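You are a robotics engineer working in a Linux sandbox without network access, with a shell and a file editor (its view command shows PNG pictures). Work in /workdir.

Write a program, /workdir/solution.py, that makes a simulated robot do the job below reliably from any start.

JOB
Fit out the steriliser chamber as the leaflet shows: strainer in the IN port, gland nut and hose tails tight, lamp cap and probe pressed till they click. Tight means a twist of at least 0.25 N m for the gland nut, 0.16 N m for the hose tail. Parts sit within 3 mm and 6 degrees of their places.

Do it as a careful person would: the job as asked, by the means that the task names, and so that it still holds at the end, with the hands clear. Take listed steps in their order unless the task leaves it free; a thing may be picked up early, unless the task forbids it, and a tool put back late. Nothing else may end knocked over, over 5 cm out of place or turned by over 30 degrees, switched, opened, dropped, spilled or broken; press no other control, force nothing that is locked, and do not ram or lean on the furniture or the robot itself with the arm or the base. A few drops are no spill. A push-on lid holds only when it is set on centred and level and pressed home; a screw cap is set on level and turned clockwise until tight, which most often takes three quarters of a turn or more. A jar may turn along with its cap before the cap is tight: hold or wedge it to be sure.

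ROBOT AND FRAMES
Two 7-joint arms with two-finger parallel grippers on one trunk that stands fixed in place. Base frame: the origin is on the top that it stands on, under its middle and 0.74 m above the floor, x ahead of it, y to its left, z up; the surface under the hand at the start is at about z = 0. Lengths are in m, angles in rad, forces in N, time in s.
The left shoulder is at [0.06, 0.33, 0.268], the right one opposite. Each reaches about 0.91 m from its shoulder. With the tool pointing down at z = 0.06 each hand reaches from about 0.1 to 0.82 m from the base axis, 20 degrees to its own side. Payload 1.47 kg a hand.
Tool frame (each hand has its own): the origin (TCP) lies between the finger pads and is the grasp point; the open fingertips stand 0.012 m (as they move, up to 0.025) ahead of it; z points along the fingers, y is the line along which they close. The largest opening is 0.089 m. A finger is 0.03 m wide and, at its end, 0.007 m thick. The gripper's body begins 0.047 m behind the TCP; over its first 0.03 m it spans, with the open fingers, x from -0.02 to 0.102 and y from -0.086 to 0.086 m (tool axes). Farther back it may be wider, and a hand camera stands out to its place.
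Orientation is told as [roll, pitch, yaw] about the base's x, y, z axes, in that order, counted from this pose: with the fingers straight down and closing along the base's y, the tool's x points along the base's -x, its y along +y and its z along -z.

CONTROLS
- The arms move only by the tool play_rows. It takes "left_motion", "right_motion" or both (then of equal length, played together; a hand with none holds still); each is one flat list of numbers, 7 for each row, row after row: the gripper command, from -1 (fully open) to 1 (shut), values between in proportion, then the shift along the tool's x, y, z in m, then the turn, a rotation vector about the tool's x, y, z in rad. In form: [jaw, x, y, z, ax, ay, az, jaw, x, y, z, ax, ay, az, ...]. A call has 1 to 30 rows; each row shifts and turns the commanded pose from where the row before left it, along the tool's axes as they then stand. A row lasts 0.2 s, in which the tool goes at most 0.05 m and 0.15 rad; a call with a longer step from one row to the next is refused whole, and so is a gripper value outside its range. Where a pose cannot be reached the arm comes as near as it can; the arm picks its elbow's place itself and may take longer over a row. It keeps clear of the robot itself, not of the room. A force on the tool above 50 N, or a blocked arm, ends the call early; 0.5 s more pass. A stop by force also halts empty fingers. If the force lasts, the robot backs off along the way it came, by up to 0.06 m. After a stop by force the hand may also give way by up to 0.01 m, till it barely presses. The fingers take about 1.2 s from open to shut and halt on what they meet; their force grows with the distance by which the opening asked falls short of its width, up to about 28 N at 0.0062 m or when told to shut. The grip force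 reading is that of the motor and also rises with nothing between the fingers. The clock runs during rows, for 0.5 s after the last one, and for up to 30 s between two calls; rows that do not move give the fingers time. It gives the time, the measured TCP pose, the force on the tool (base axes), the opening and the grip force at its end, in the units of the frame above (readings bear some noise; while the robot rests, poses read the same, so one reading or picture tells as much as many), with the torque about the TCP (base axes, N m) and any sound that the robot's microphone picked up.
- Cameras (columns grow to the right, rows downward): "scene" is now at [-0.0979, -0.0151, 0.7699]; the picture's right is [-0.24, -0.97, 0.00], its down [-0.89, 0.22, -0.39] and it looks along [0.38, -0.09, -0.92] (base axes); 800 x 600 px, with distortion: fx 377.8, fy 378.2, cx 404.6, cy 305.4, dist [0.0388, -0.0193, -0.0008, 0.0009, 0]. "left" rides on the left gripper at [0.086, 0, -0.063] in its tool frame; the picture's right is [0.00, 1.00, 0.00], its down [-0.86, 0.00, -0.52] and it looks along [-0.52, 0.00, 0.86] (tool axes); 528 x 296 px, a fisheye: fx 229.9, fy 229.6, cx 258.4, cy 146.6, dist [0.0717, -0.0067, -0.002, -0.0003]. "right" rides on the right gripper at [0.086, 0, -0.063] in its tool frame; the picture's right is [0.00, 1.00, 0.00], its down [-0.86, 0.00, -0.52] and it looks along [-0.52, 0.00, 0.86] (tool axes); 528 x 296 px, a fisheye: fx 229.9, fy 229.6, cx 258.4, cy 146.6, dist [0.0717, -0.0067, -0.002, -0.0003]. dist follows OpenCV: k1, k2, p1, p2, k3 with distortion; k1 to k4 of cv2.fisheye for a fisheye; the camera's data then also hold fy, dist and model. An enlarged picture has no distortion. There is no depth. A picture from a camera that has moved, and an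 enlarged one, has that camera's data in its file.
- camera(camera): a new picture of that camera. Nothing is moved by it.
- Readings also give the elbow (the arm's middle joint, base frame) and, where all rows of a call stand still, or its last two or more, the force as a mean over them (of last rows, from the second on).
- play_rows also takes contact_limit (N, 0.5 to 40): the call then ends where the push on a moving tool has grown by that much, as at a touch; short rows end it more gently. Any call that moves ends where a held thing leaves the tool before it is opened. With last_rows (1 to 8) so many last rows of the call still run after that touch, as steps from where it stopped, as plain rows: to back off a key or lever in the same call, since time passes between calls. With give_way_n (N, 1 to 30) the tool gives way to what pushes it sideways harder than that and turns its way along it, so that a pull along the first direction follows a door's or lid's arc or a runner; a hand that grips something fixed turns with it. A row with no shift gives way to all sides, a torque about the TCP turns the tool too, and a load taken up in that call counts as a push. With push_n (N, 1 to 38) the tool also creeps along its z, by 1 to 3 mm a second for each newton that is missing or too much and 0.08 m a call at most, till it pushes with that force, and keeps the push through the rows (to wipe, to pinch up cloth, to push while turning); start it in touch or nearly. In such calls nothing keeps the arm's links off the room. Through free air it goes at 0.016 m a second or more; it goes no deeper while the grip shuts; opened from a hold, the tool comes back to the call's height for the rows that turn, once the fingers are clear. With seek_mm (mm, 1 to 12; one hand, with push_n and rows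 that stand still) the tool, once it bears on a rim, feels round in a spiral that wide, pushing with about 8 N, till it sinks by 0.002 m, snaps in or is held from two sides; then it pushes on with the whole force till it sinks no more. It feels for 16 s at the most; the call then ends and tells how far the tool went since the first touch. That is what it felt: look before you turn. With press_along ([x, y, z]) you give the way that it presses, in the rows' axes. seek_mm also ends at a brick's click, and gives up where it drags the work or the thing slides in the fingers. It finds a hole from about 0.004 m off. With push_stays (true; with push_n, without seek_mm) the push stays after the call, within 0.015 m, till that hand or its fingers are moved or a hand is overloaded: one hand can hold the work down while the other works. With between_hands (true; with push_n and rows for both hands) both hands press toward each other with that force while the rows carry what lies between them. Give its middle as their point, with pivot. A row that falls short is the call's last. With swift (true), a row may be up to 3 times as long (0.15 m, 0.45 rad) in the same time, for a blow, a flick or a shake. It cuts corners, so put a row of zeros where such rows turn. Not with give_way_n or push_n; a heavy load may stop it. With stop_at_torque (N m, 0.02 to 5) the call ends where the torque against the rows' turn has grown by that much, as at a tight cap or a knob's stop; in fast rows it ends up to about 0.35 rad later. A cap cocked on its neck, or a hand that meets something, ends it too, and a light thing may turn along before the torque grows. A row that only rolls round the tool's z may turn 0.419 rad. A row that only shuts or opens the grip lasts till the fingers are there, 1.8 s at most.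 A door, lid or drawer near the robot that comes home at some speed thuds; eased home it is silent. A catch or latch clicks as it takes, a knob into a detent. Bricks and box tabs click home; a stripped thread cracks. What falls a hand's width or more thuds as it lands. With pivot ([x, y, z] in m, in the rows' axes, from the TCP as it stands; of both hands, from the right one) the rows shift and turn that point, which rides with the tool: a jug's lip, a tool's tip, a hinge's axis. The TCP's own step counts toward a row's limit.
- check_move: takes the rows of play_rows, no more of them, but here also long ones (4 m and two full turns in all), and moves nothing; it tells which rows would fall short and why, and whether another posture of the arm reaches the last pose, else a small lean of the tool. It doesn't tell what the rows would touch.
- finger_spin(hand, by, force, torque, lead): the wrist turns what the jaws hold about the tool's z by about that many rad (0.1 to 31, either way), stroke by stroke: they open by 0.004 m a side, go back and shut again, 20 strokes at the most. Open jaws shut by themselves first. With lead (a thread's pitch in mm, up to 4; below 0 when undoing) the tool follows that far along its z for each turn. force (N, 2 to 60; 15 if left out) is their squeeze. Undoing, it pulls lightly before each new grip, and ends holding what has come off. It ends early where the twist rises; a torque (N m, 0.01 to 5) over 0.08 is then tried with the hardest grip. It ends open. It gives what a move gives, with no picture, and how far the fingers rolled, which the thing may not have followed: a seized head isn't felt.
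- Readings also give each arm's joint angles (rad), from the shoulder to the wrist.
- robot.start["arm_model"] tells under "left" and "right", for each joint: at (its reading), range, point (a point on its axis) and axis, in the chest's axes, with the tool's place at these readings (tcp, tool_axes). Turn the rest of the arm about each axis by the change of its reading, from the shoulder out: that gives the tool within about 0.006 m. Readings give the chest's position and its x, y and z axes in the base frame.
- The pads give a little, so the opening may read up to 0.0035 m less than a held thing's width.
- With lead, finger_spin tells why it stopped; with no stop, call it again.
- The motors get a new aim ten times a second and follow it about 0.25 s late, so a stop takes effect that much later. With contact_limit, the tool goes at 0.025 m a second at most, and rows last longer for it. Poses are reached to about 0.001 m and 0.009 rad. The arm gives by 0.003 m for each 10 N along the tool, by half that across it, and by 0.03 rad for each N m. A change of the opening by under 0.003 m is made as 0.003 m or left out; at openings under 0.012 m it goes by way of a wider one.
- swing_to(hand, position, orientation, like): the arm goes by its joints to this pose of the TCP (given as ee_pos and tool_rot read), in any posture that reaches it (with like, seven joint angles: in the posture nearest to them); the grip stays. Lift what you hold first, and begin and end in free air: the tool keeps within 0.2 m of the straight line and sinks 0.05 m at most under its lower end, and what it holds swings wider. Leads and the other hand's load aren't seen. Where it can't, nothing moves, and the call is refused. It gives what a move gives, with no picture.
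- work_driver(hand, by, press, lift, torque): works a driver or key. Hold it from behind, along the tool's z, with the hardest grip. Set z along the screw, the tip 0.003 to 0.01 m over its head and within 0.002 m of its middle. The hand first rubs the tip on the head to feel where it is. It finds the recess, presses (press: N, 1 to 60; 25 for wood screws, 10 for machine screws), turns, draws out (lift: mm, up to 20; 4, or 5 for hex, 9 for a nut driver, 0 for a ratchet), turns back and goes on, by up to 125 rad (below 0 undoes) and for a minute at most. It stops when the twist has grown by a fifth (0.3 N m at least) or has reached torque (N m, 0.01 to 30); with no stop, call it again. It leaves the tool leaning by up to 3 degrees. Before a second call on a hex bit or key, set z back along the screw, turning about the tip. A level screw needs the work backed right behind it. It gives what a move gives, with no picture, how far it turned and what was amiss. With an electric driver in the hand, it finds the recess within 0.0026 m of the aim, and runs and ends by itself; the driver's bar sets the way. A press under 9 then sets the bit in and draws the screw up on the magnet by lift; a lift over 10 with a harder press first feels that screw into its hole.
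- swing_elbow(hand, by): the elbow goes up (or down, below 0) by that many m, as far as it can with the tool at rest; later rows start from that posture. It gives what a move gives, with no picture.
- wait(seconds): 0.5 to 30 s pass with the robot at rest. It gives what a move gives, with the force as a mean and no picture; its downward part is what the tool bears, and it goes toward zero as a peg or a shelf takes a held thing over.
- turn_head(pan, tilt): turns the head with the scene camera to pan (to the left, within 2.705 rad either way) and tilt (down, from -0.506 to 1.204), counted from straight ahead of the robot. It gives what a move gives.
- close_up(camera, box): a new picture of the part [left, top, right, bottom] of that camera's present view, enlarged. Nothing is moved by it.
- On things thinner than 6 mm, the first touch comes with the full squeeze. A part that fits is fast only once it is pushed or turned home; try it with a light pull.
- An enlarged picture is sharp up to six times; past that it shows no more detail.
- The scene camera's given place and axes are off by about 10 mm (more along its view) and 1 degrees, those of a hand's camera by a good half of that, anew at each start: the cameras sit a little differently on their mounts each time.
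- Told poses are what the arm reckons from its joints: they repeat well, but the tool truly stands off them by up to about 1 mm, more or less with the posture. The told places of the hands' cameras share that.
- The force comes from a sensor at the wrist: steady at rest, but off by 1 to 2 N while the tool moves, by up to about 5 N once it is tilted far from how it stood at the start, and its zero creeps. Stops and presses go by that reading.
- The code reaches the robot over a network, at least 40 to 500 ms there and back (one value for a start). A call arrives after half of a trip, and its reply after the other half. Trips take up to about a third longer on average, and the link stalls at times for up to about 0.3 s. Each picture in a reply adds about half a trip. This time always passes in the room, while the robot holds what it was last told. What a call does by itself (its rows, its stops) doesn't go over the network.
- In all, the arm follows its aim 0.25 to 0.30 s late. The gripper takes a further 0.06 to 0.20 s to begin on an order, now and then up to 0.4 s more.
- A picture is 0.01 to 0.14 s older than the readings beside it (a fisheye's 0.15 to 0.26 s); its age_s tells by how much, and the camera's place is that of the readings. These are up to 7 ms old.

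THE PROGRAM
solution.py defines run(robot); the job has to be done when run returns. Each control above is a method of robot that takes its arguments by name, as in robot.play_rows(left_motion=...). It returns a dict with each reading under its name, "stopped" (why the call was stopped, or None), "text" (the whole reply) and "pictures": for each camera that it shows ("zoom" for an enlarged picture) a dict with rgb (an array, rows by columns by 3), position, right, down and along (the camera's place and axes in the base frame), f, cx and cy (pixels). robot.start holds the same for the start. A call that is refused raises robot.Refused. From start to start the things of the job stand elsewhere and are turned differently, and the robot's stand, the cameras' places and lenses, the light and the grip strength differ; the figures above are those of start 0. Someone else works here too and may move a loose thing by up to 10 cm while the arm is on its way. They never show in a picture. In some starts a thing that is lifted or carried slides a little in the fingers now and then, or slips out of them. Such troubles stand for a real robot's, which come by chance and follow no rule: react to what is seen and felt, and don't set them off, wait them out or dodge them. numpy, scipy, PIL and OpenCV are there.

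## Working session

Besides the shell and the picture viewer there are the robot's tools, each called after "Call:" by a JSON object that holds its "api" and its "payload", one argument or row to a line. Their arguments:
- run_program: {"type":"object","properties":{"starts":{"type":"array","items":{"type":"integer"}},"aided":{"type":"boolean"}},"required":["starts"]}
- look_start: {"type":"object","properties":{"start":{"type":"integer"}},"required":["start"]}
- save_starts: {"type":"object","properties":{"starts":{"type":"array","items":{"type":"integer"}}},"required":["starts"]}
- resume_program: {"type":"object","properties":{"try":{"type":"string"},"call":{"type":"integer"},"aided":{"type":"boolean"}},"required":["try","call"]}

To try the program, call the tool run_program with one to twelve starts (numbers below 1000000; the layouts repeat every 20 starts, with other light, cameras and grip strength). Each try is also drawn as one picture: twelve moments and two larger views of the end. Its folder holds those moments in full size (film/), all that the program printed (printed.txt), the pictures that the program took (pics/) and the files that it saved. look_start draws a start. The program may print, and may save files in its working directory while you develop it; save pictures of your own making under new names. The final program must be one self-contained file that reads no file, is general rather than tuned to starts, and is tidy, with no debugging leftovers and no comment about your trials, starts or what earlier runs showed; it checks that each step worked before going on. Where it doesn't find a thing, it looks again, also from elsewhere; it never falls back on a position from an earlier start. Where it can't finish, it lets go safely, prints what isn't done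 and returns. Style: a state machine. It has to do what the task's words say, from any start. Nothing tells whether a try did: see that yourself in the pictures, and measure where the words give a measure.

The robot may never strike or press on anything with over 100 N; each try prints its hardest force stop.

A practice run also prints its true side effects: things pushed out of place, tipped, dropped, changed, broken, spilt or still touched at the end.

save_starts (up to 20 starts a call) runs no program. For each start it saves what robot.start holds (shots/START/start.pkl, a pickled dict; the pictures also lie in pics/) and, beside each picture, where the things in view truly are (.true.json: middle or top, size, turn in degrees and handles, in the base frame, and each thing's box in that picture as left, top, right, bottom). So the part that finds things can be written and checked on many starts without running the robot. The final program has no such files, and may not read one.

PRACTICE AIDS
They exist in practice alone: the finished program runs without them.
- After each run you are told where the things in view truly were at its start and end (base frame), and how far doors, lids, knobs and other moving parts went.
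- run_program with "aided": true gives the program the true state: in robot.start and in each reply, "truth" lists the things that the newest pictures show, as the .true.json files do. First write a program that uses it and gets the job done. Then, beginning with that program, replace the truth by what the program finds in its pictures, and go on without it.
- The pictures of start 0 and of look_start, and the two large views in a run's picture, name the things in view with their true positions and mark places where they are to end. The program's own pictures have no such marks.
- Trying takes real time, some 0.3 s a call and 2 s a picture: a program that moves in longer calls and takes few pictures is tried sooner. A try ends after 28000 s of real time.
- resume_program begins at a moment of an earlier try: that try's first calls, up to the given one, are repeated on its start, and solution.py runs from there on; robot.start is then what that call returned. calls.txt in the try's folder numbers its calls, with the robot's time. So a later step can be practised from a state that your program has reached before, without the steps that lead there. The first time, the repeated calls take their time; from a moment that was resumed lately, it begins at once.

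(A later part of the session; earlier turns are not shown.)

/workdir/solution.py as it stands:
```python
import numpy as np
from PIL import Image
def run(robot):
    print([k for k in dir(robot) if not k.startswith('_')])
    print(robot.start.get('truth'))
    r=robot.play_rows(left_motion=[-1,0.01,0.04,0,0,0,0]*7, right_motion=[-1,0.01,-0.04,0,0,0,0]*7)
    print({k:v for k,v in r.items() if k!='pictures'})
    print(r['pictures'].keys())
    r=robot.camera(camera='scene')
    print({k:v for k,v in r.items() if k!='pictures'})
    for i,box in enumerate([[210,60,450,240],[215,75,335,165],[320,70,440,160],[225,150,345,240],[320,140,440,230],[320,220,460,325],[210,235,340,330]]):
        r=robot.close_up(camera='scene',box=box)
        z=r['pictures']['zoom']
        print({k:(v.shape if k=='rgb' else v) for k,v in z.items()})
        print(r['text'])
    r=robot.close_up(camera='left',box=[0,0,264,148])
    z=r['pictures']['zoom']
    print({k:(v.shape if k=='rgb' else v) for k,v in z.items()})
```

Call:
{"api": "run_program", "payload": {
  "starts": [0],
  "aided": true
}}

```text
start 0: the program ran to its end; ended at 7 s after 10 calls; force stops 0; side effects: none; picture: runs/002_start0/film.png
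truly, at the start (base frame, m): quartz sleeve middle [0.315, 0.234, 0.056], turned -81.0 degrees; sleeve seal middle [0.164, 0.012, 0.004], turned -90.0 degrees; purple lamp middle [0.324, 0.18, 0.065], turned -81.0 degrees; inlet strainer middle [0.093, 0.019, 0.016], turned 146.0 degrees; gland nut middle [0.183, -0.458, 0.011], turned 147.0 degrees; lamp cap middle [0.29, -0.334, 0.016], turned 112.0 degrees; hose tail middle [0.334, -0.213, 0.016], turned -102.0 degrees; hose tail middle [0.192, -0.082, 0.016], turned -137.0 degrees; temperature probe middle [0.417, 0.341, 0.01], turned 9.0 degrees; leaflet middle [0.536, -0.012, 0.133], turned -90.0 degrees; lamp block middle [0.327, 0.16, 0.014], turned -81.0 degrees
truly, at the end (base frame, m): quartz sleeve middle [0.315, 0.234, 0.056], turned -81.0 degrees; sleeve seal middle [0.164, 0.012, 0.004], turned -90.0 degrees; purple lamp middle [0.324, 0.18, 0.065], turned -81.0 degrees; inlet strainer middle [0.093, 0.019, 0.016], turned 146.0 degrees; gland nut middle [0.183, -0.458, 0.011], turned 147.0 degrees; lamp cap middle [0.29, -0.334, 0.016], turned 112.0 degrees; hose tail middle [0.334, -0.213, 0.016], turned -102.0 degrees; hose tail middle [0.192, -0.082, 0.016], turned -137.0 degrees; temperature probe middle [0.417, 0.341, 0.01], turned 9.0 degrees; parts box middle [0.58, -0.53, 0.058], turned -96.0 degrees; lamp block middle [0.327, 0.16, 0.014], turned -81.0 degrees
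e': [0.2, 0.056, 0.028], 'yaw': -81.0, 'tilt': 0, 'foot_top_z': [0.0, 0.028]}]}
{'position': array([-0.0978, -0.0151,  0.7699]), 'right': array([-0.2368, -0.9715,  0.    ]), 'down': array([-0.8949,  0.2182, -0.3893]), 'along': array([ 0.3783, -0.0922, -0.9211]), 'f': 1268.6, 'cx': 647.7, 'cy': 814.9, 'age_s': 0.015, 'rgb': (602, 800, 3)}
3.36 times; it has an f, cx and cy of its own
{'position': array([-0.0978, -0.0151,  0.7699]), 'right': array([-0.2368, -0.9715,  0.    ]), 'down': array([-0.8949,  0.2182, -0.3893]), 'along': array([ 0.3783, -0.0922, -0.9211]), 'f': 2547.4, 'cx': 1264.3, 'cy': 1533.4, 'age_s': 0.014, 'rgb': (602, 800, 3)}
6.74 times; it has an f, cx and cy of its own
{'position': array([-0.0978, -0.0151,  0.7699]), 'right': array([-0.2368, -0.9715,  0.    ]), 'down': array([-0.8949,  0.2182, -0.3893]), 'along': array([ 0.3783, -0.0922, -0.9211]), 'f': 2535.4, 'cx': 564.2, 'cy': 1562.9, 'age_s': 0.035, 'rgb': (602, 800, 3)}
6.71 times; it has an f, cx and cy of its own
{'position': array([-0.0978, -0.0151,  0.7699]), 'right': array([-0.2368, -0.9715,  0.    ]), 'down': array([-0.8949,  0.2182, -0.3893]), 'along': array([ 0.3783, -0.0922, -0.9211]), 'f': 2538.8, 'cx': 1198.0, 'cy': 1036.0, 'age_s': 0.023, 'rgb': (602, 800, 3)}
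6.72 times; it has an f, cx and cy of its own
{'position': array([-0.0978, -0.0151,  0.7699]), 'right': array([-0.2368, -0.9715,  0.    ]), 'down': array([-0.8949,  0.2182, -0.3893]), 'along': array([ 0.3783, -0.0922, -0.9211]), 'f': 2526.8, 'cx': 563.9, 'cy': 1099.9, 'age_s': 0.045, 'rgb': (602, 800, 3)}
6.69 times; it has an f, cx and cy of its own
{'position': array([-0.0978, -0.0151,  0.7699]), 'right': array([-0.2368, -0.9715,  0.    ]), 'down': array([-0.8949,  0.2182, -0.3893]), 'along': array([ 0.3783, -0.0922, -0.9211]), 'f': 2161.2, 'cx': 483.3, 'cy': 488.0, 'age_s': 0.043, 'rgb': (602, 800, 3)}
5.72 times; it has an f, cx and cy of its own
{'position': array([-0.0978, -0.0151,  0.7699]), 'right': array([-0.2368, -0.9715,  0.    ]), 'down': array([-0.8949,  0.2182, -0.3893]), 'along': array([ 0.3783, -0.0922, -0.9211]), 'f': 2348.8, 'cx': 1200.9, 'cy': 442.6, 'age_s': 0.022, 'rgb': (602, 800, 3)}
6.22 times; it has an f, cx and cy of its own
{'position': array([0.2055, 0.4287, 0.423 ]), 'right': array([-4.e-04,  1.e+00, -7.e-04]), 'down': array([8.562e-01, 8.000e-04, 5.167e-01]), 'along': array([ 5.167e-01, -4.000e-04, -8.562e-01]), 'f': 243.1, 'cx': 521.1, 'cy': 521.1, 'age_s': 0.159, 'rgb': (528, 528, 3)}
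```

```bash
cd /workdir; ls -R runs/002_start0; head -c 5000 runs/002_start0/printed.txt; cat runs/002_start0/calls.txt
```

```text
runs/002_start0:
calls.txt
film
film.png
pics
printed.txt
solution.py

runs/002_start0/film:
00_0s.png
01_0s.png
02_0s.png
03_3s.png
04_3s.png
05_3s.png
06_3s.png
07_3s.png
08_3s.png
09_7s.png
10_7s.png
11_7s.png

runs/002_start0/pics:
000_left.json
000_left.png
000_right.json
000_right.png
000_scene.json
000_scene.png
002_scene.json
002_scene.png
003_zoom.json
003_zoom.png
004_zoom.json
004_zoom.png
005_zoom.json
005_zoom.png
006_zoom.json
006_zoom.png
007_zoom.json
007_zoom.png
008_zoom.json
008_zoom.png
009_zoom.json
009_zoom.png
010_zoom.json
010_zoom.png
['Refused', 'start']
[{'name': 'quartz sleeve', 'centre': [0.315, 0.234, 0.056], 'size': [0.022, 0.022, 0.1], 'yaw': -81.0, 'tilt': 0, 'foot_top_z': [0.006, 0.106]}, {'name': 'sleeve seal', 'centre': [0.164, 0.012, 0.004], 'size': [0.033, 0.033, 0.008], 'yaw': -90.0, 'tilt': 0, 'foot_top_z': [0.0, 0.008]}, {'name': 'purple lamp', 'centre': [0.324, 0.18, 0.065], 'size': [0.015, 0.015, 0.119], 'yaw': -81.0, 'tilt': 0, 'foot_top_z': [0.006, 0.125]}, {'name': 'inlet strainer', 'centre': [0.093, 0.019, 0.016], 'size': [0.012, 0.012, 0.032], 'yaw': 146.0, 'tilt': 0, 'foot_top_z': [0.0, 0.032]}, {'name': 'gland nut', 'centre': [0.183, -0.458, 0.011], 'size': [0.05, 0.05, 0.022], 'yaw': 147.0, 'tilt': 0, 'foot_top_z': [0.0, 0.022]}, {'name': 'lamp cap', 'centre': [0.29, -0.334, 0.016], 'size': [0.028, 0.028, 0.031], 'yaw': 112.0, 'tilt': 0, 'foot_top_z': [0.0, 0.031]}, {'name': 'hose tail', 'centre': [0.334, -0.213, 0.016], 'size': [0.032, 0.032, 0.046], 'yaw': -102.0, 'tilt': 90, 'foot_top_z': [0.0, 0.032]}, {'name': 'hose tail', 'centre': [0.192, -0.082, 0.016], 'size': [0.032, 0.032, 0.046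], 'yaw': -137.0, 'tilt': 90, 'foot_top_z': [0.0, 0.032]}, {'name': 'temperature probe', 'centre': [0.417, 0.341, 0.01], 'size': [0.019, 0.019, 0.045], 'yaw': 9.0, 'tilt': 90, 'foot_top_z': [0.0, 0.019]}, {'name': 'leaflet', 'centre': [0.536, -0.012, 0.133], 'size': [0.42, 0.193, 0.265], 'yaw': -90.0, 'tilt': 0, 'foot_top_z': [0.0, 0.265]}, {'name': 'lamp block', 'centre': [0.327, 0.16, 0.014], 'size': [0.2, 0.056, 0.028], 'yaw': -81.0, 'tilt': 0, 'foot_top_z': [0.0, 0.028]}]
{'stopped': None, 'text': "time: 2.9\nleft_ee_pos: [0.2916, 0.43, 0.3599]\nleft_tool_rot: [0.0, 0.002, 0.0]\nleft_contact_force: [0.3, -0.1, -0.1]\nleft_wrist_torque: [0.02, 0.04, 0.01]\nleft_grip_width: 0.0888\nleft_finger_force: 0.1\nleft_joint angles: [0.777, -1.066, -0.574, 2.243, -0.517, 1.848, -2.822]\nleft_elbow: [-0.088, 0.515, 0.4482]\nright_ee_pos: [0.2958, -0.4205, 0.3269]\nright_tool_rot: [0.0, 0.0, -0.002]\nright_contact_force: [0.0, 0.2, 0.3]\nright_wrist_torque: [-0.02, 0.0, -0.01]\nright_grip_width: 0.0888\nright_finger_force: 0.1\nright_joint angles: [0.74, -1.079, -0.592, 2.354, -0.524, 1.756, -2.813]\nright_elbow: [-0.096, -0.5119, 0.4451]\nleft joints allow a turn about the tool's z of: [1.222, -6.283]\nright joints allow a turn about the tool's z of: [6.283, -1.222]\nchest position: [0.0, 0.0001, 0.268]\nchest axes: [[1.0, 0.0, 0.0], [0.0, 1.0, 0.0], [0.0, 0.0, 1.0]]\nhead pan, tilt: [-0.239, 1.171]", 'time': 2.9, 'left_ee_pos': [0.2916, 0.43, 0.3599], 'left_tool_rot': [0.0, 0.002, 0.0], 'left_contact_force': [0.3, -0.1, -0.1], 'left_wrist_torque': [0.02, 0.04, 0.01], 'left_grip_width': 0.0888, 'left_finger_force': 0.1, 'left_joint angles': [0.777, -1.066, -0.574, 2.243, -0.517, 1.848, -2.822], 'left_elbow': [-0.088, 0.515, 0.4482], 'right_ee_pos': [0.2958, -0.4205, 0.3269], 'right_tool_rot':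 [0.0, 0.0, -0.002], 'right_contact_force': [0.0, 0.2, 0.3], 'right_wrist_torque': [-0.02, 0.0, -0.01], 'right_grip_width': 0.0888, 'right_finger_force': 0.1, 'right_joint angles': [0.74, -1.079, -0.592, 2.354, -0.524, 1.756, -2.813], 'right_elbow': [-0.096, -0.5119, 0.4451], "left joints allow a turn about the tool's z of": [1.222, -6.283], "right joints allow a turn about the tool's z of": [6.283, -1.222], 'chest position': [0.0, 0.0001, 0.268], 'chest axes': [[1.0, 0.0, 0.0], [0.0, 1.0, 0.0], [0.0, 0.0, 1.0]], 'head pan, tilt': [-0.239, 1.171], 'truth': [{'name': 'quartz sleeve', 'centre': [0.315, 0.234, 0.056], 'size': [0.022, 0.022, 0.1], 'yaw': -81.0, 'tilt': 0, 'foot_top_z': [0.006, 0.106]}, {'name': 'sleeve seal', 'centre': [0.164, 0.012, 0.004], 'size': [0.033, 0.033, 0.008], 'yaw': -90.0, 'tilt': 0, 'foot_top_z': [0.0, 0.008]}, {'name': 'purple lamp', 'centre': [0.324, 0.18, 0.065], 'size': [0.015, 0.015, 0.119], 'yaw': -81.0, 'tilt': 0, 'foot_top_z': [0.006, 0.125]}, {'name': 'inlet strainer', 'centre': [0.093, 0.019, 0.016], 'size': [0.012, 0.012, 0.032], 'yaw': 146.0, 'tilt': 0, 'foot_top_z': [0.0, 0.032]}, {'name': 'gland nut', 'centre': [0.183, -0.458, 0.011], 'size': [0.05, 0.05, 0.022], 'yaw': 147.0, 'tilt': 0, 'foot_top_z': [0.0, 0.022]}, {'name': 'lamp cap', 'centre': [0.29, -0.334, 0.016], 'size': [0.028, 0.028, 0.031], 'yaw': 112.0, 'tilt': 0, 'foot_top_z': [0.0, 0.031]}, {'name': 'hose tail', 'centre': [0.334, -0.213, 0.016], 'size': [0.032, 0.032, 0.046], 'yaw': -102.0, 'tilt': 90, 'foot_top_z': [0.0, 0.032]}, {'name': 'hose tail', 'centre': [0.192, -0.082, 0.016], 'size': [0.032, 0.032, 0.046], 'yaw': -137.0, 'tilt': 90, 'foot_top_z': [0.0, 0.032]}, {'name': 'temperature probe', 'centre': [0.417, 0.341, 0.01], 'size': [0.019, 0.019, 0.045], 'yaw':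 9.0, 'tilt': 90, 'foot_top_z': [0.0, 0.019]}, {'name': 'parts box', 'centre': [0.58, -0.53, 0.058], 'size': [0.15, 0.13, 0.115], 'yaw': -96.0, 'tilt': 0, 'foot_top_z': [0.0, 0.115]}, {'name': 'lamp block', 'centre': [0.327, 0.16, 0.014], 'size': [0.2, 0.056, 0.028], 'yaw': -81.0, '1 2.9 s play_rows
2 3.1 s camera
3 3.5 s close_up
4 4.0 s close_up
5 4.4 s close_up
6 4.8 s close_up
7 5.2 s close_up
8 5.7 s close_up
9 6.1 s close_up
10 6.5 s close_up
```

View /workdir/runs/002_start0/film.png

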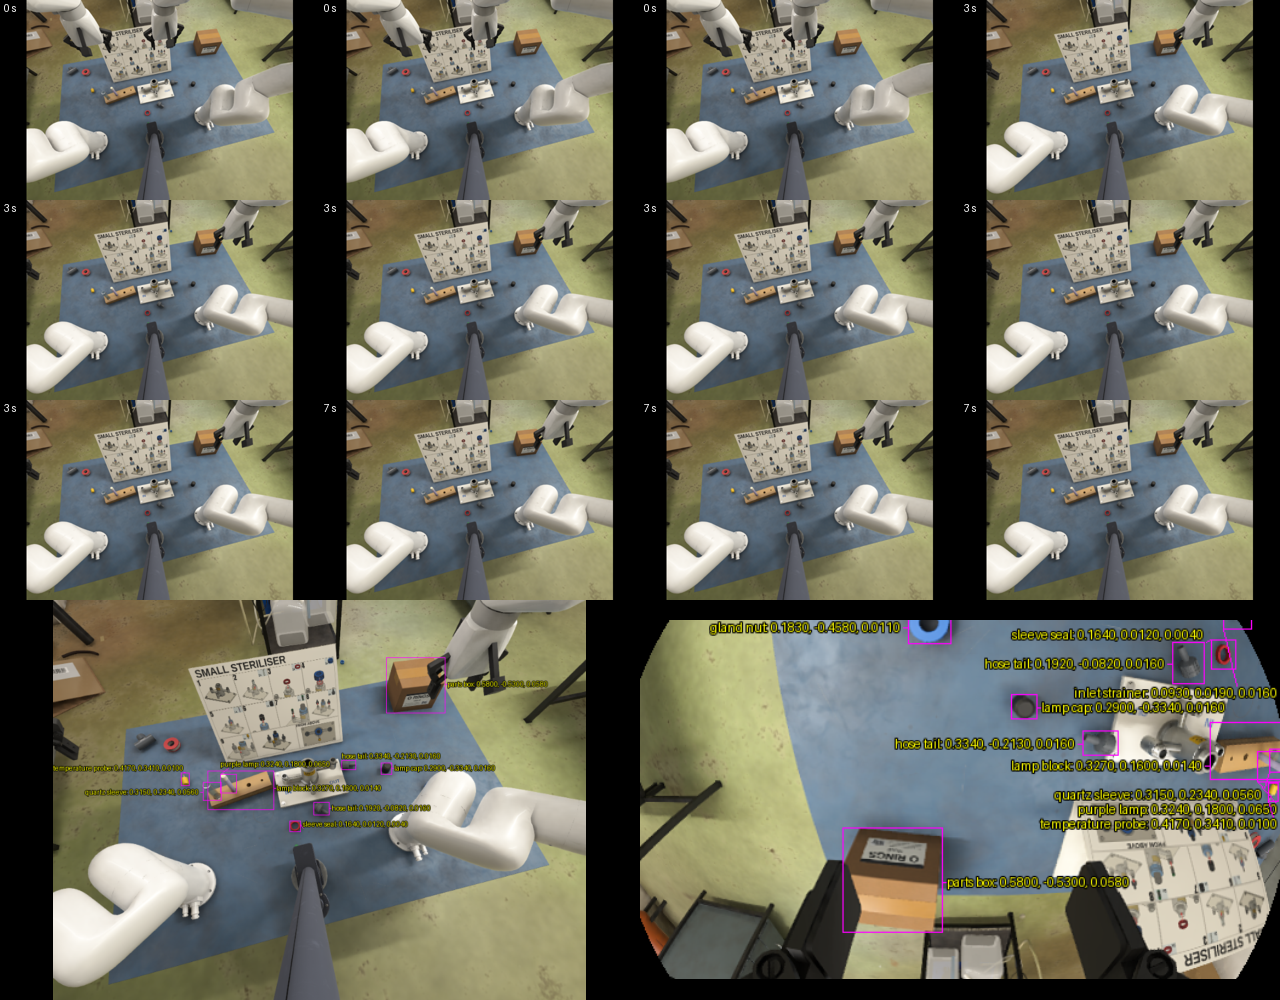

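View /workdir/runs/002_start0/pics/003_zoom.png

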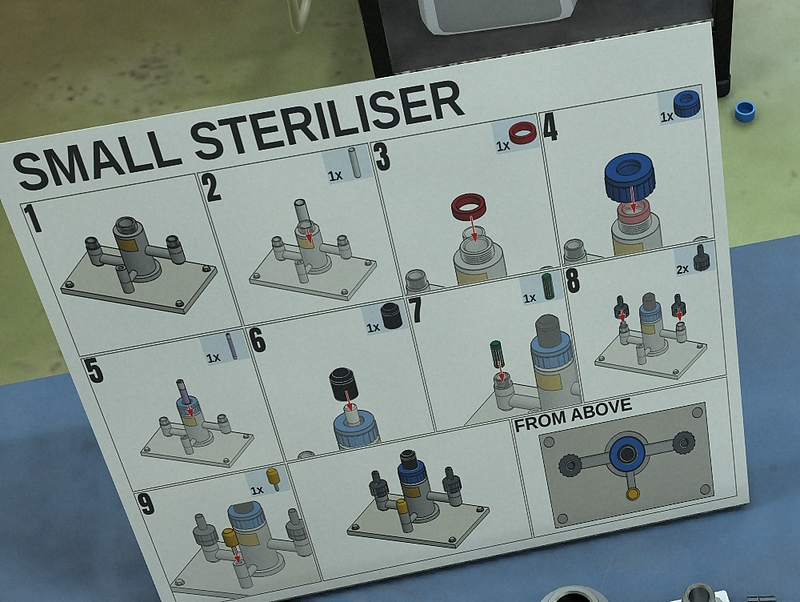

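View /workdir/runs/002_start0/pics/004_zoom.png

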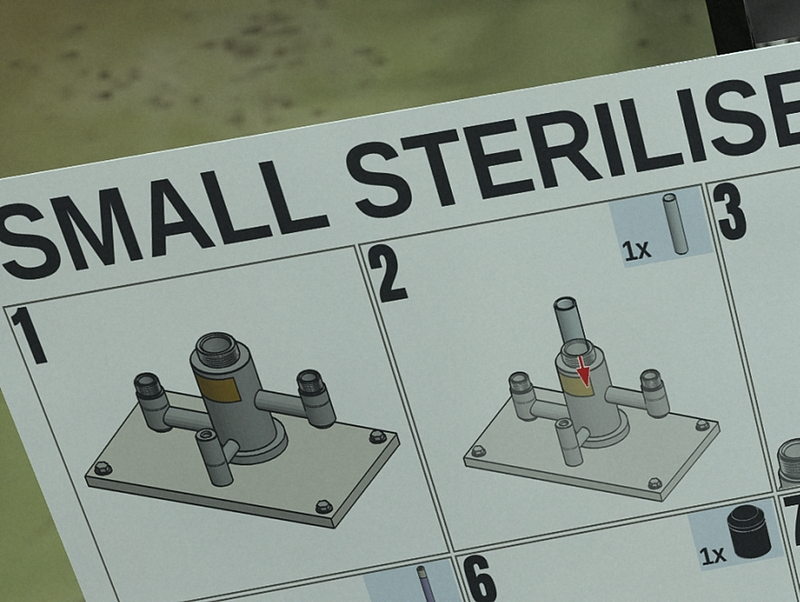

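View /workdir/runs/002_start0/pics/005_zoom.png

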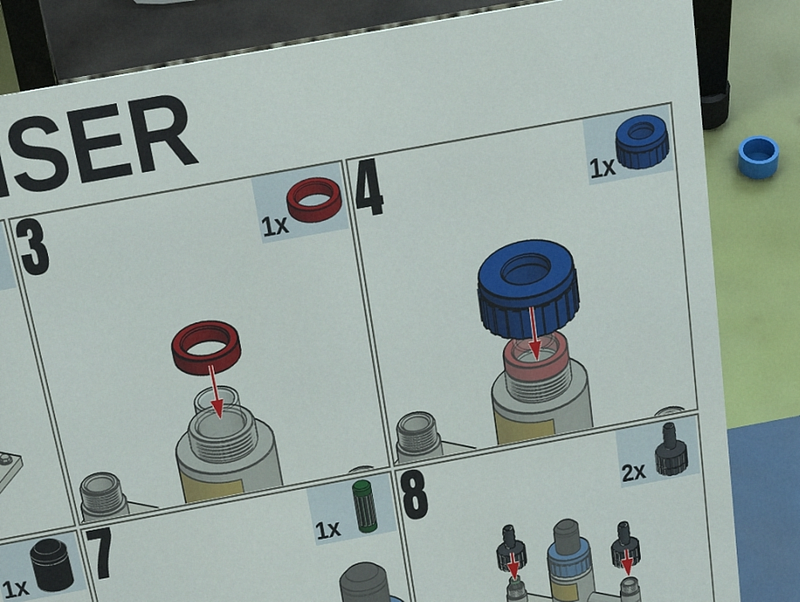

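View /workdir/runs/002_start0/pics/006_zoom.png

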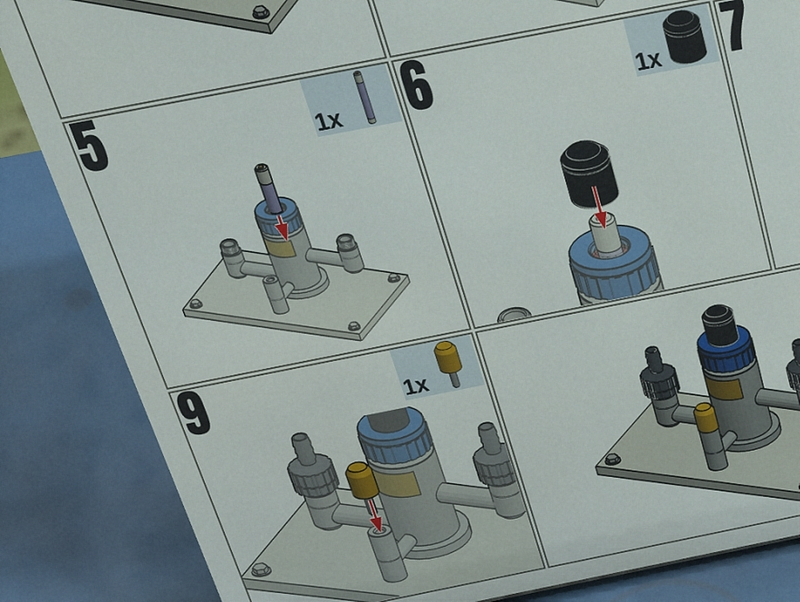

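View /workdir/runs/002_start0/pics/007_zoom.png

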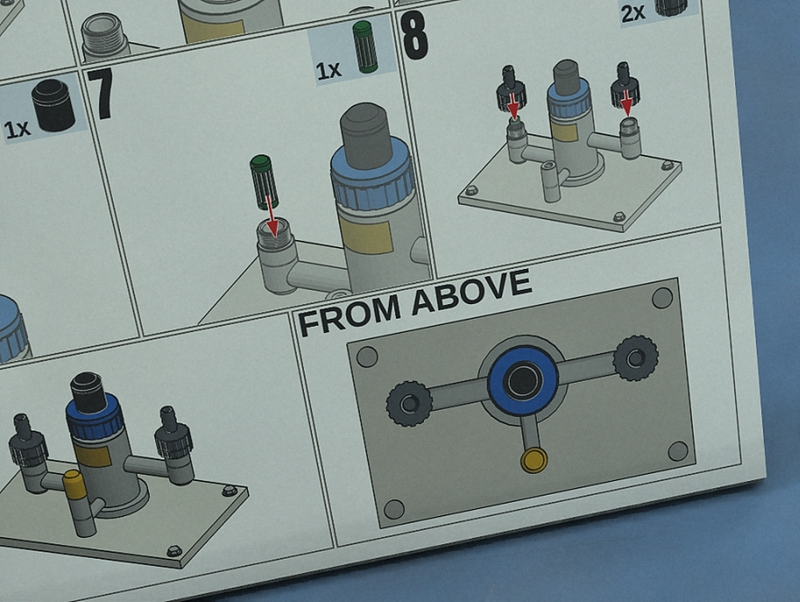

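View /workdir/runs/002_start0/pics/008_zoom.png

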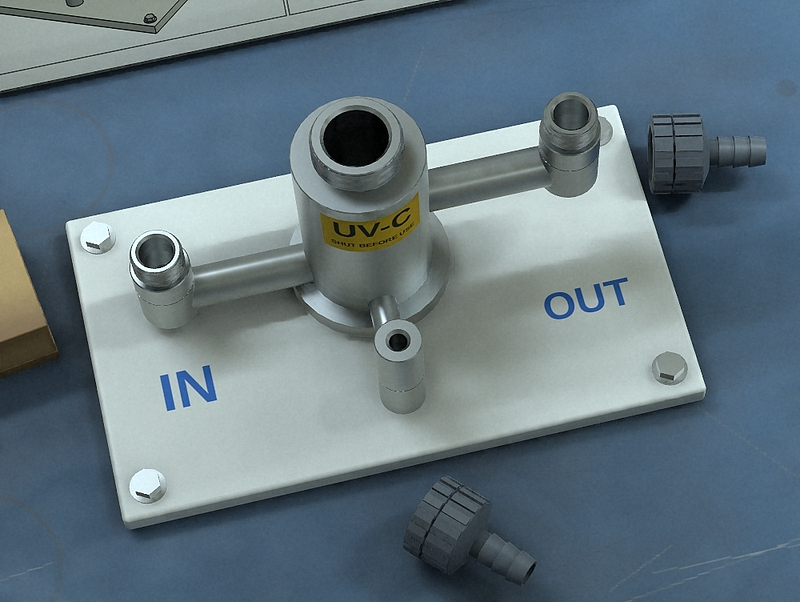

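View /workdir/runs/002_start0/pics/009_zoom.png

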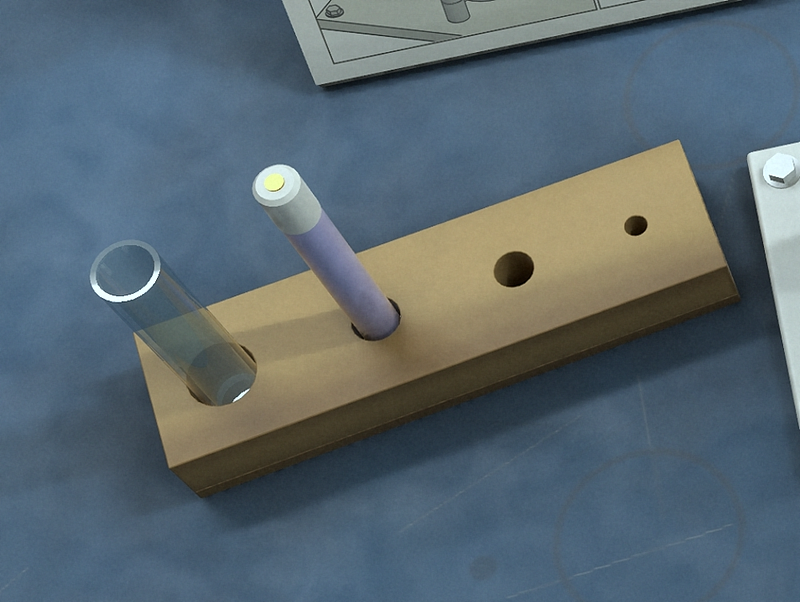

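```bash
cd /workdir; python3 -c "
import pickle,cv2,numpy as np
for g in range(0,20,10):
    ims=[]
    for s in range(g,g+10):
        d=pickle.load(open(f'shots/{s}/start.pkl','rb'))
        im=d['pictures']['scene']['rgb'][90:450,130:660].copy()
        cv2.putText(im,str(s),(5,25),0,1,(255,255,0),2)
        ims.append(im)
    ims+= [ims[0]*0]*2
    M=np.vstack([np.hstack(ims[i:i+3]) for i in range(0,12,3)])
    cv2.imwrite(f'pics/m{g}.png',M[...,::-1])
"
```

```text
(no output)
```

View /workdir/pics/m0.png

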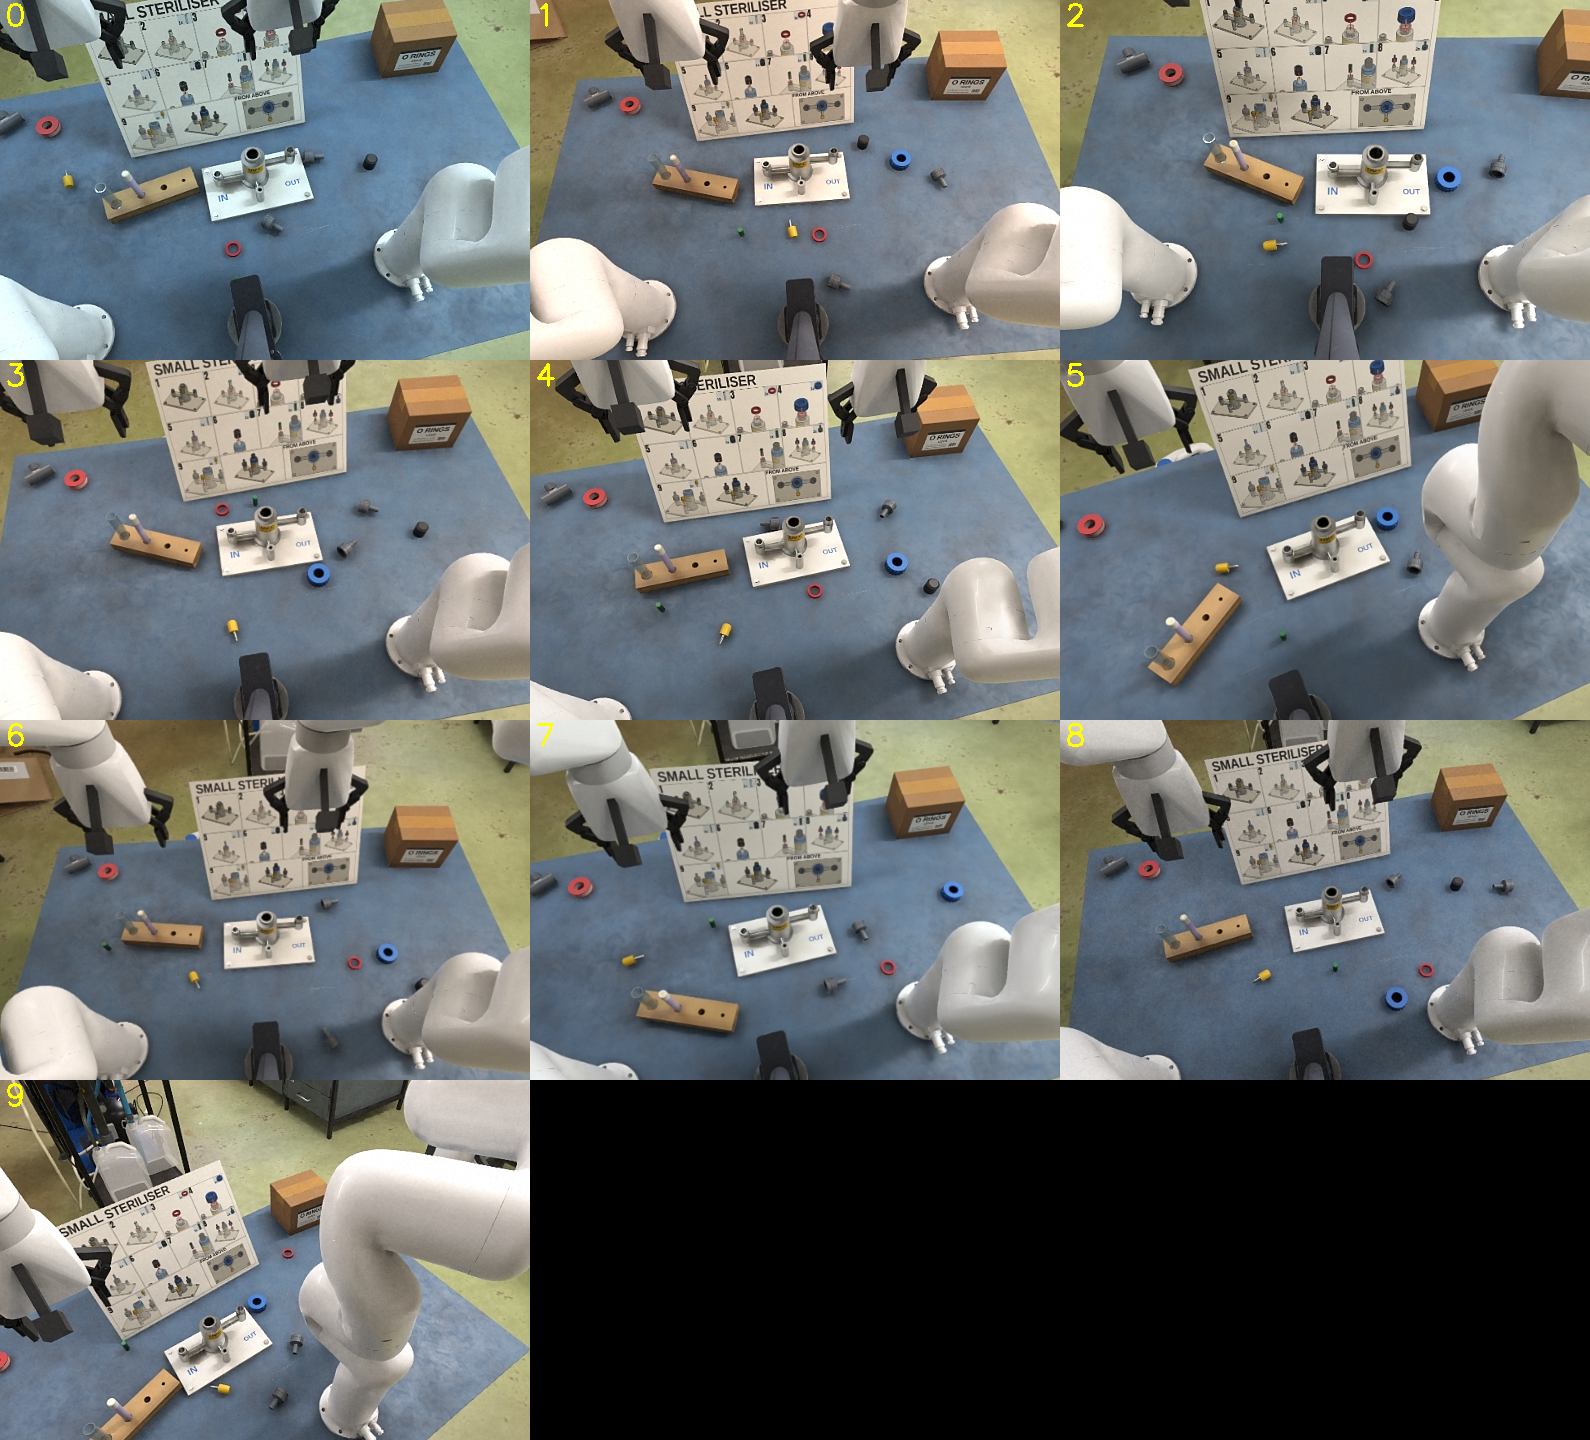

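View /workdir/pics/m10.png

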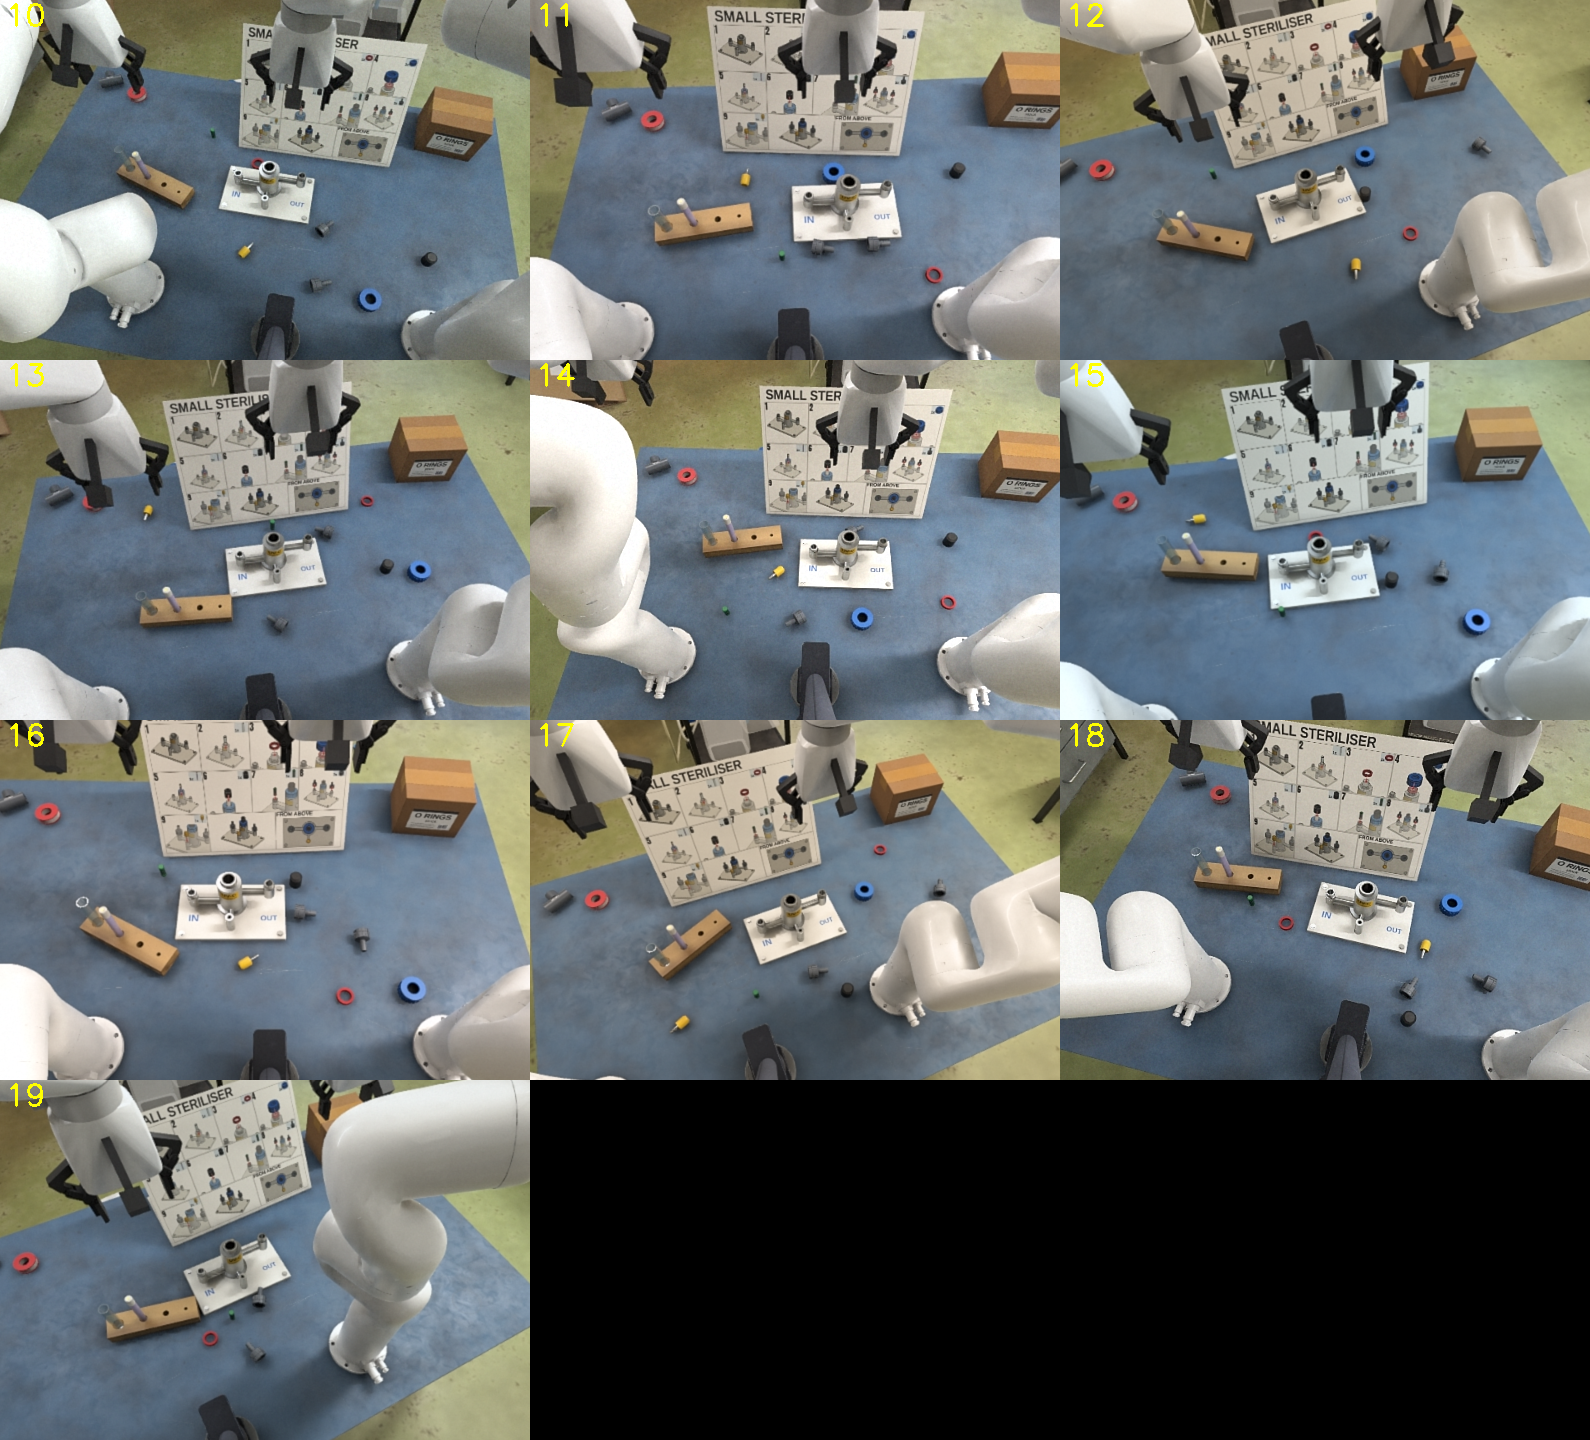

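```bash
mkdir -p /workdir/dev && cd /workdir/dev && cat > base.py <<'EOF'
import math, pickle, time
import numpy as np, cv2
from scipy.spatial.transform import Rotation as Rot
R0=np.diag([-1.,1.,-1.])
def rv(v): return Rot.from_rotvec(v).as_matrix()
def logR(R): return Rot.from_matrix(R).as_rotvec()
def Rz(a): return rv([0,0,a])
def Ry(a): return rv([0,a,0])
def Rx(a): return rv([a,0,0])
def rpy2R(r): return Rot.from_euler('xyz',r).as_matrix()@R0
def R2rpy(R): return Rot.from_matrix(R@R0).as_euler('xyz')
def down(yaw=0.,pitch=0.): return Rz(yaw)@Ry(pitch)@R0
def camR(p): return np.array([p['right'],p['down'],p['along']],float).T
def project(p,X):
    X=np.atleast_2d(X); c=(X-np.array(p['position']))@camR(p)
    x,y=c[:,0]/c[:,2],c[:,1]/c[:,2]
    m=p.get('model')
    if m=='fisheye':
        r=np.hypot(c[:,0],c[:,1])+1e-12; th=np.arctan2(r,c[:,2]); k=p['dist']
        d=th*(1+k[0]*th**2+k[1]*th**4+k[2]*th**6+k[3]*th**8); x,y=c[:,0]*d/r,c[:,1]*d/r
    elif m=='radial':
        k1,k2,p1,p2,k3=p['dist']; r2=x*x+y*y; s=1+k1*r2+k2*r2*r2+k3*r2**3
        x,y=x*s+2*p1*x*y+p2*(r2+2*x*x),y*s+p1*(r2+2*y*y)+2*p2*x*y
    return np.c_[x*p['f']+p['cx'],y*p.get('fy',p['f'])+p['cy']]
def rays(p,uv):
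    uv=np.atleast_2d(np.array(uv,float)); K=np.array([[p['f'],0,p['cx']],[0,p.get('fy',p['f']),p['cy']],[0,0,1]])
    m=p.get('model')
    if m=='fisheye': n=cv2.fisheye.undistortPoints(uv[:,None],K,np.array(p['dist'],float))[:,0]
    elif m=='radial': n=cv2.undistortPoints(uv[:,None],K,np.array(p['dist'],float))[:,0]
    else: n=(uv-[p['cx'],p['cy']])/p['f']
    return np.c_[n,np.ones(len(n))]@camR(p).T
def onplane(p,uv,z):
    d=rays(p,uv); o=np.array(p['position']); return o+d*((z-o[2])/d[:,2])[:,None]
class Bot:
    def __init__(s,robot):
        s.r=robot; s.last=robot.start; s.jaw={'left':-1.,'right':-1.}; s.n=0; s.pics=[]
    def call(s,name,**k):
        r=getattr(s.r,name)(**k)
        if 'left_ee_pos' in r: s.last=r
        return r
    def pose(s,h): return np.array(s.last[h+'_ee_pos']),rpy2R(s.last[h+'_tool_rot'])
    def rows(s,h,p,R,step=0.045,astep=0.14,start=None,jaw=None):
        p0,Ra=start or s.pose(h); w=logR(Ra.T@R); d=np.array(p)-p0
        n=max(1,int(np.ceil(max(np.linalg.norm(d)/step,np.linalg.norm(w)/astep))))
        out=[]
        for i in range(n):
            Ri=Ra@rv(w*i/n); out.append([s.jaw[h] if jaw is None else jaw,*(Ri.T@d/n),*(w/n)])
        return out
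    def play(s,h,rows,**k):
        for i in range(0,len(rows),30):
            r=s.call('play_rows',**{h+'_motion':[float(x) for row in rows[i:i+30] for x in row]},**k)
            if r['stopped']: print('STOP',r['stopped']); break
        return r
    def go(s,h,p,R=None,step=0.045,astep=0.14,**k):
        if R is None: R=s.pose(h)[1]
        r=s.play(h,s.rows(h,p,R,step,astep),**k); q,Q=s.pose(h)
        print('go',h,np.round(p,4),'err',np.round((q-p)*1e3,1),np.round(logR(Q@R.T),3),'F',r[h+'_contact_force'],'q',r[h+'_joint angles'],'t',r['time'])
        return r
    def grip(s,h,w,n=1):
        s.jaw[h]=float(np.clip(1-2*w/0.0888,-1,1)); r=s.play(h,[[s.jaw[h],0,0,0,0,0,0]]*n)
        print('grip',h,w,r[h+'_grip_width'],r[h+'_finger_force'],'t',r['time']); return r
    def keep(s,cam,p,tag):
        p=dict(p); p['cam']=cam; p['tag']=tag; p['state']={k:v for k,v in s.last.items() if k not in('pictures','text')}; s.pics.append(p); return p
    def pic(s,cam,tag=''):
        r=s.call('camera',camera=cam); s.truth=r.get('truth'); return s.keep(cam,r['pictures'][cam],tag)
    def model(s,cam):
        if cam=='scene': return s.scene
        p=dict(s.r.start['pictures'][cam]); t,R=s.pose(cam)
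        a=math.radians(31.1); C=np.array([[0,1,0],[-math.cos(a),0,-math.sin(a)],[-math.sin(a),0,math.cos(a)]]).T
        W=R@C; p.update(position=t+R@[0.086,0,-0.063],right=W[:,0],down=W[:,1],along=W[:,2]); return p
    def zoom(s,cam,X,rad,tag=''):
        m=s.model(cam); uv=project(m,X)[0]; h=rad/np.linalg.norm(np.array(X)-m['position'])*m['f']
        H,W=m['rgb'].shape[:2]
        box=[int(max(0,uv[0]-h)),int(max(0,uv[1]-h)),int(min(W,uv[0]+h)),int(min(H,uv[1]+h))]
        r=s.call('close_up',camera=cam,box=box); s.truth=r.get('truth'); print('zoom',cam,box,r['text'],r['pictures']['zoom']['rgb'].shape)
        return s.keep(cam,r['pictures']['zoom'],tag)
    def save(s): pickle.dump(s.pics,open('pics.pkl','wb'))
EOF
python3 -c "
from base import *
import json
p=json.load(open('../runs/002_start0/pics/008_zoom.json'))
print(onplane(p,[[66,222],[614,105],[706,388],[124,520]],0.01))
print(onplane(p,[[357,138]],0.1),onplane(p,[[155,250],[572,110],[398,340]],0.06))
"
```

```text
[[ 0.3670655   0.04453749  0.01      ]
 [ 0.36822119 -0.18420122  0.01      ]
 [ 0.23482966 -0.18541236  0.01      ]
 [ 0.23376633  0.04437511  0.01      ]]
[[ 0.32149741 -0.0703458   0.1       ]] [[ 0.31672972  0.01023955  0.06      ]
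 [ 0.33920498 -0.15677544  0.06      ]
 [ 0.25850649 -0.06970402  0.06      ]]
```

```bash
cd /workdir/dev && cat > e1.py <<'EOF'
def run(robot):
    b=Bot(robot)
    b.go('left',[0.25,0.45,0.36])
    C=np.array([0.315,-0.07,0.06])
    h='right'
    for yaw,pitch,d in [(0,0,0.22),(0.8,0,0.22),(1.5,0,0.22),(-0.8,0,0.22),(0,0.54,0.2),(0,-0.5,0.22)]:
        R=down(yaw,pitch)
        al=R@np.array([-0.517,0,0.856])
        cam=C-al*(d+0.06)
        p=cam-R@[0.086,0,-0.063]
        if p[2]<0.15: print('low',p)
        b.go(h,p,R); b.go(h,p,R)
        b.pic(h,'v')
        b.zoom(h,C,0.14,'z')
        b.zoom(h,C+[0,0,0.03],0.045,'z')
        b.zoom(h,C+[0,0.08,0],0.04,'z')
        b.zoom(h,C+[0,-0.08,0],0.04,'z')
        b.zoom(h,C+[-0.05,0,0],0.04,'z')
    b.save()
EOF
cat base.py e1.py > ../solution.py
```

```text
(no output)
```

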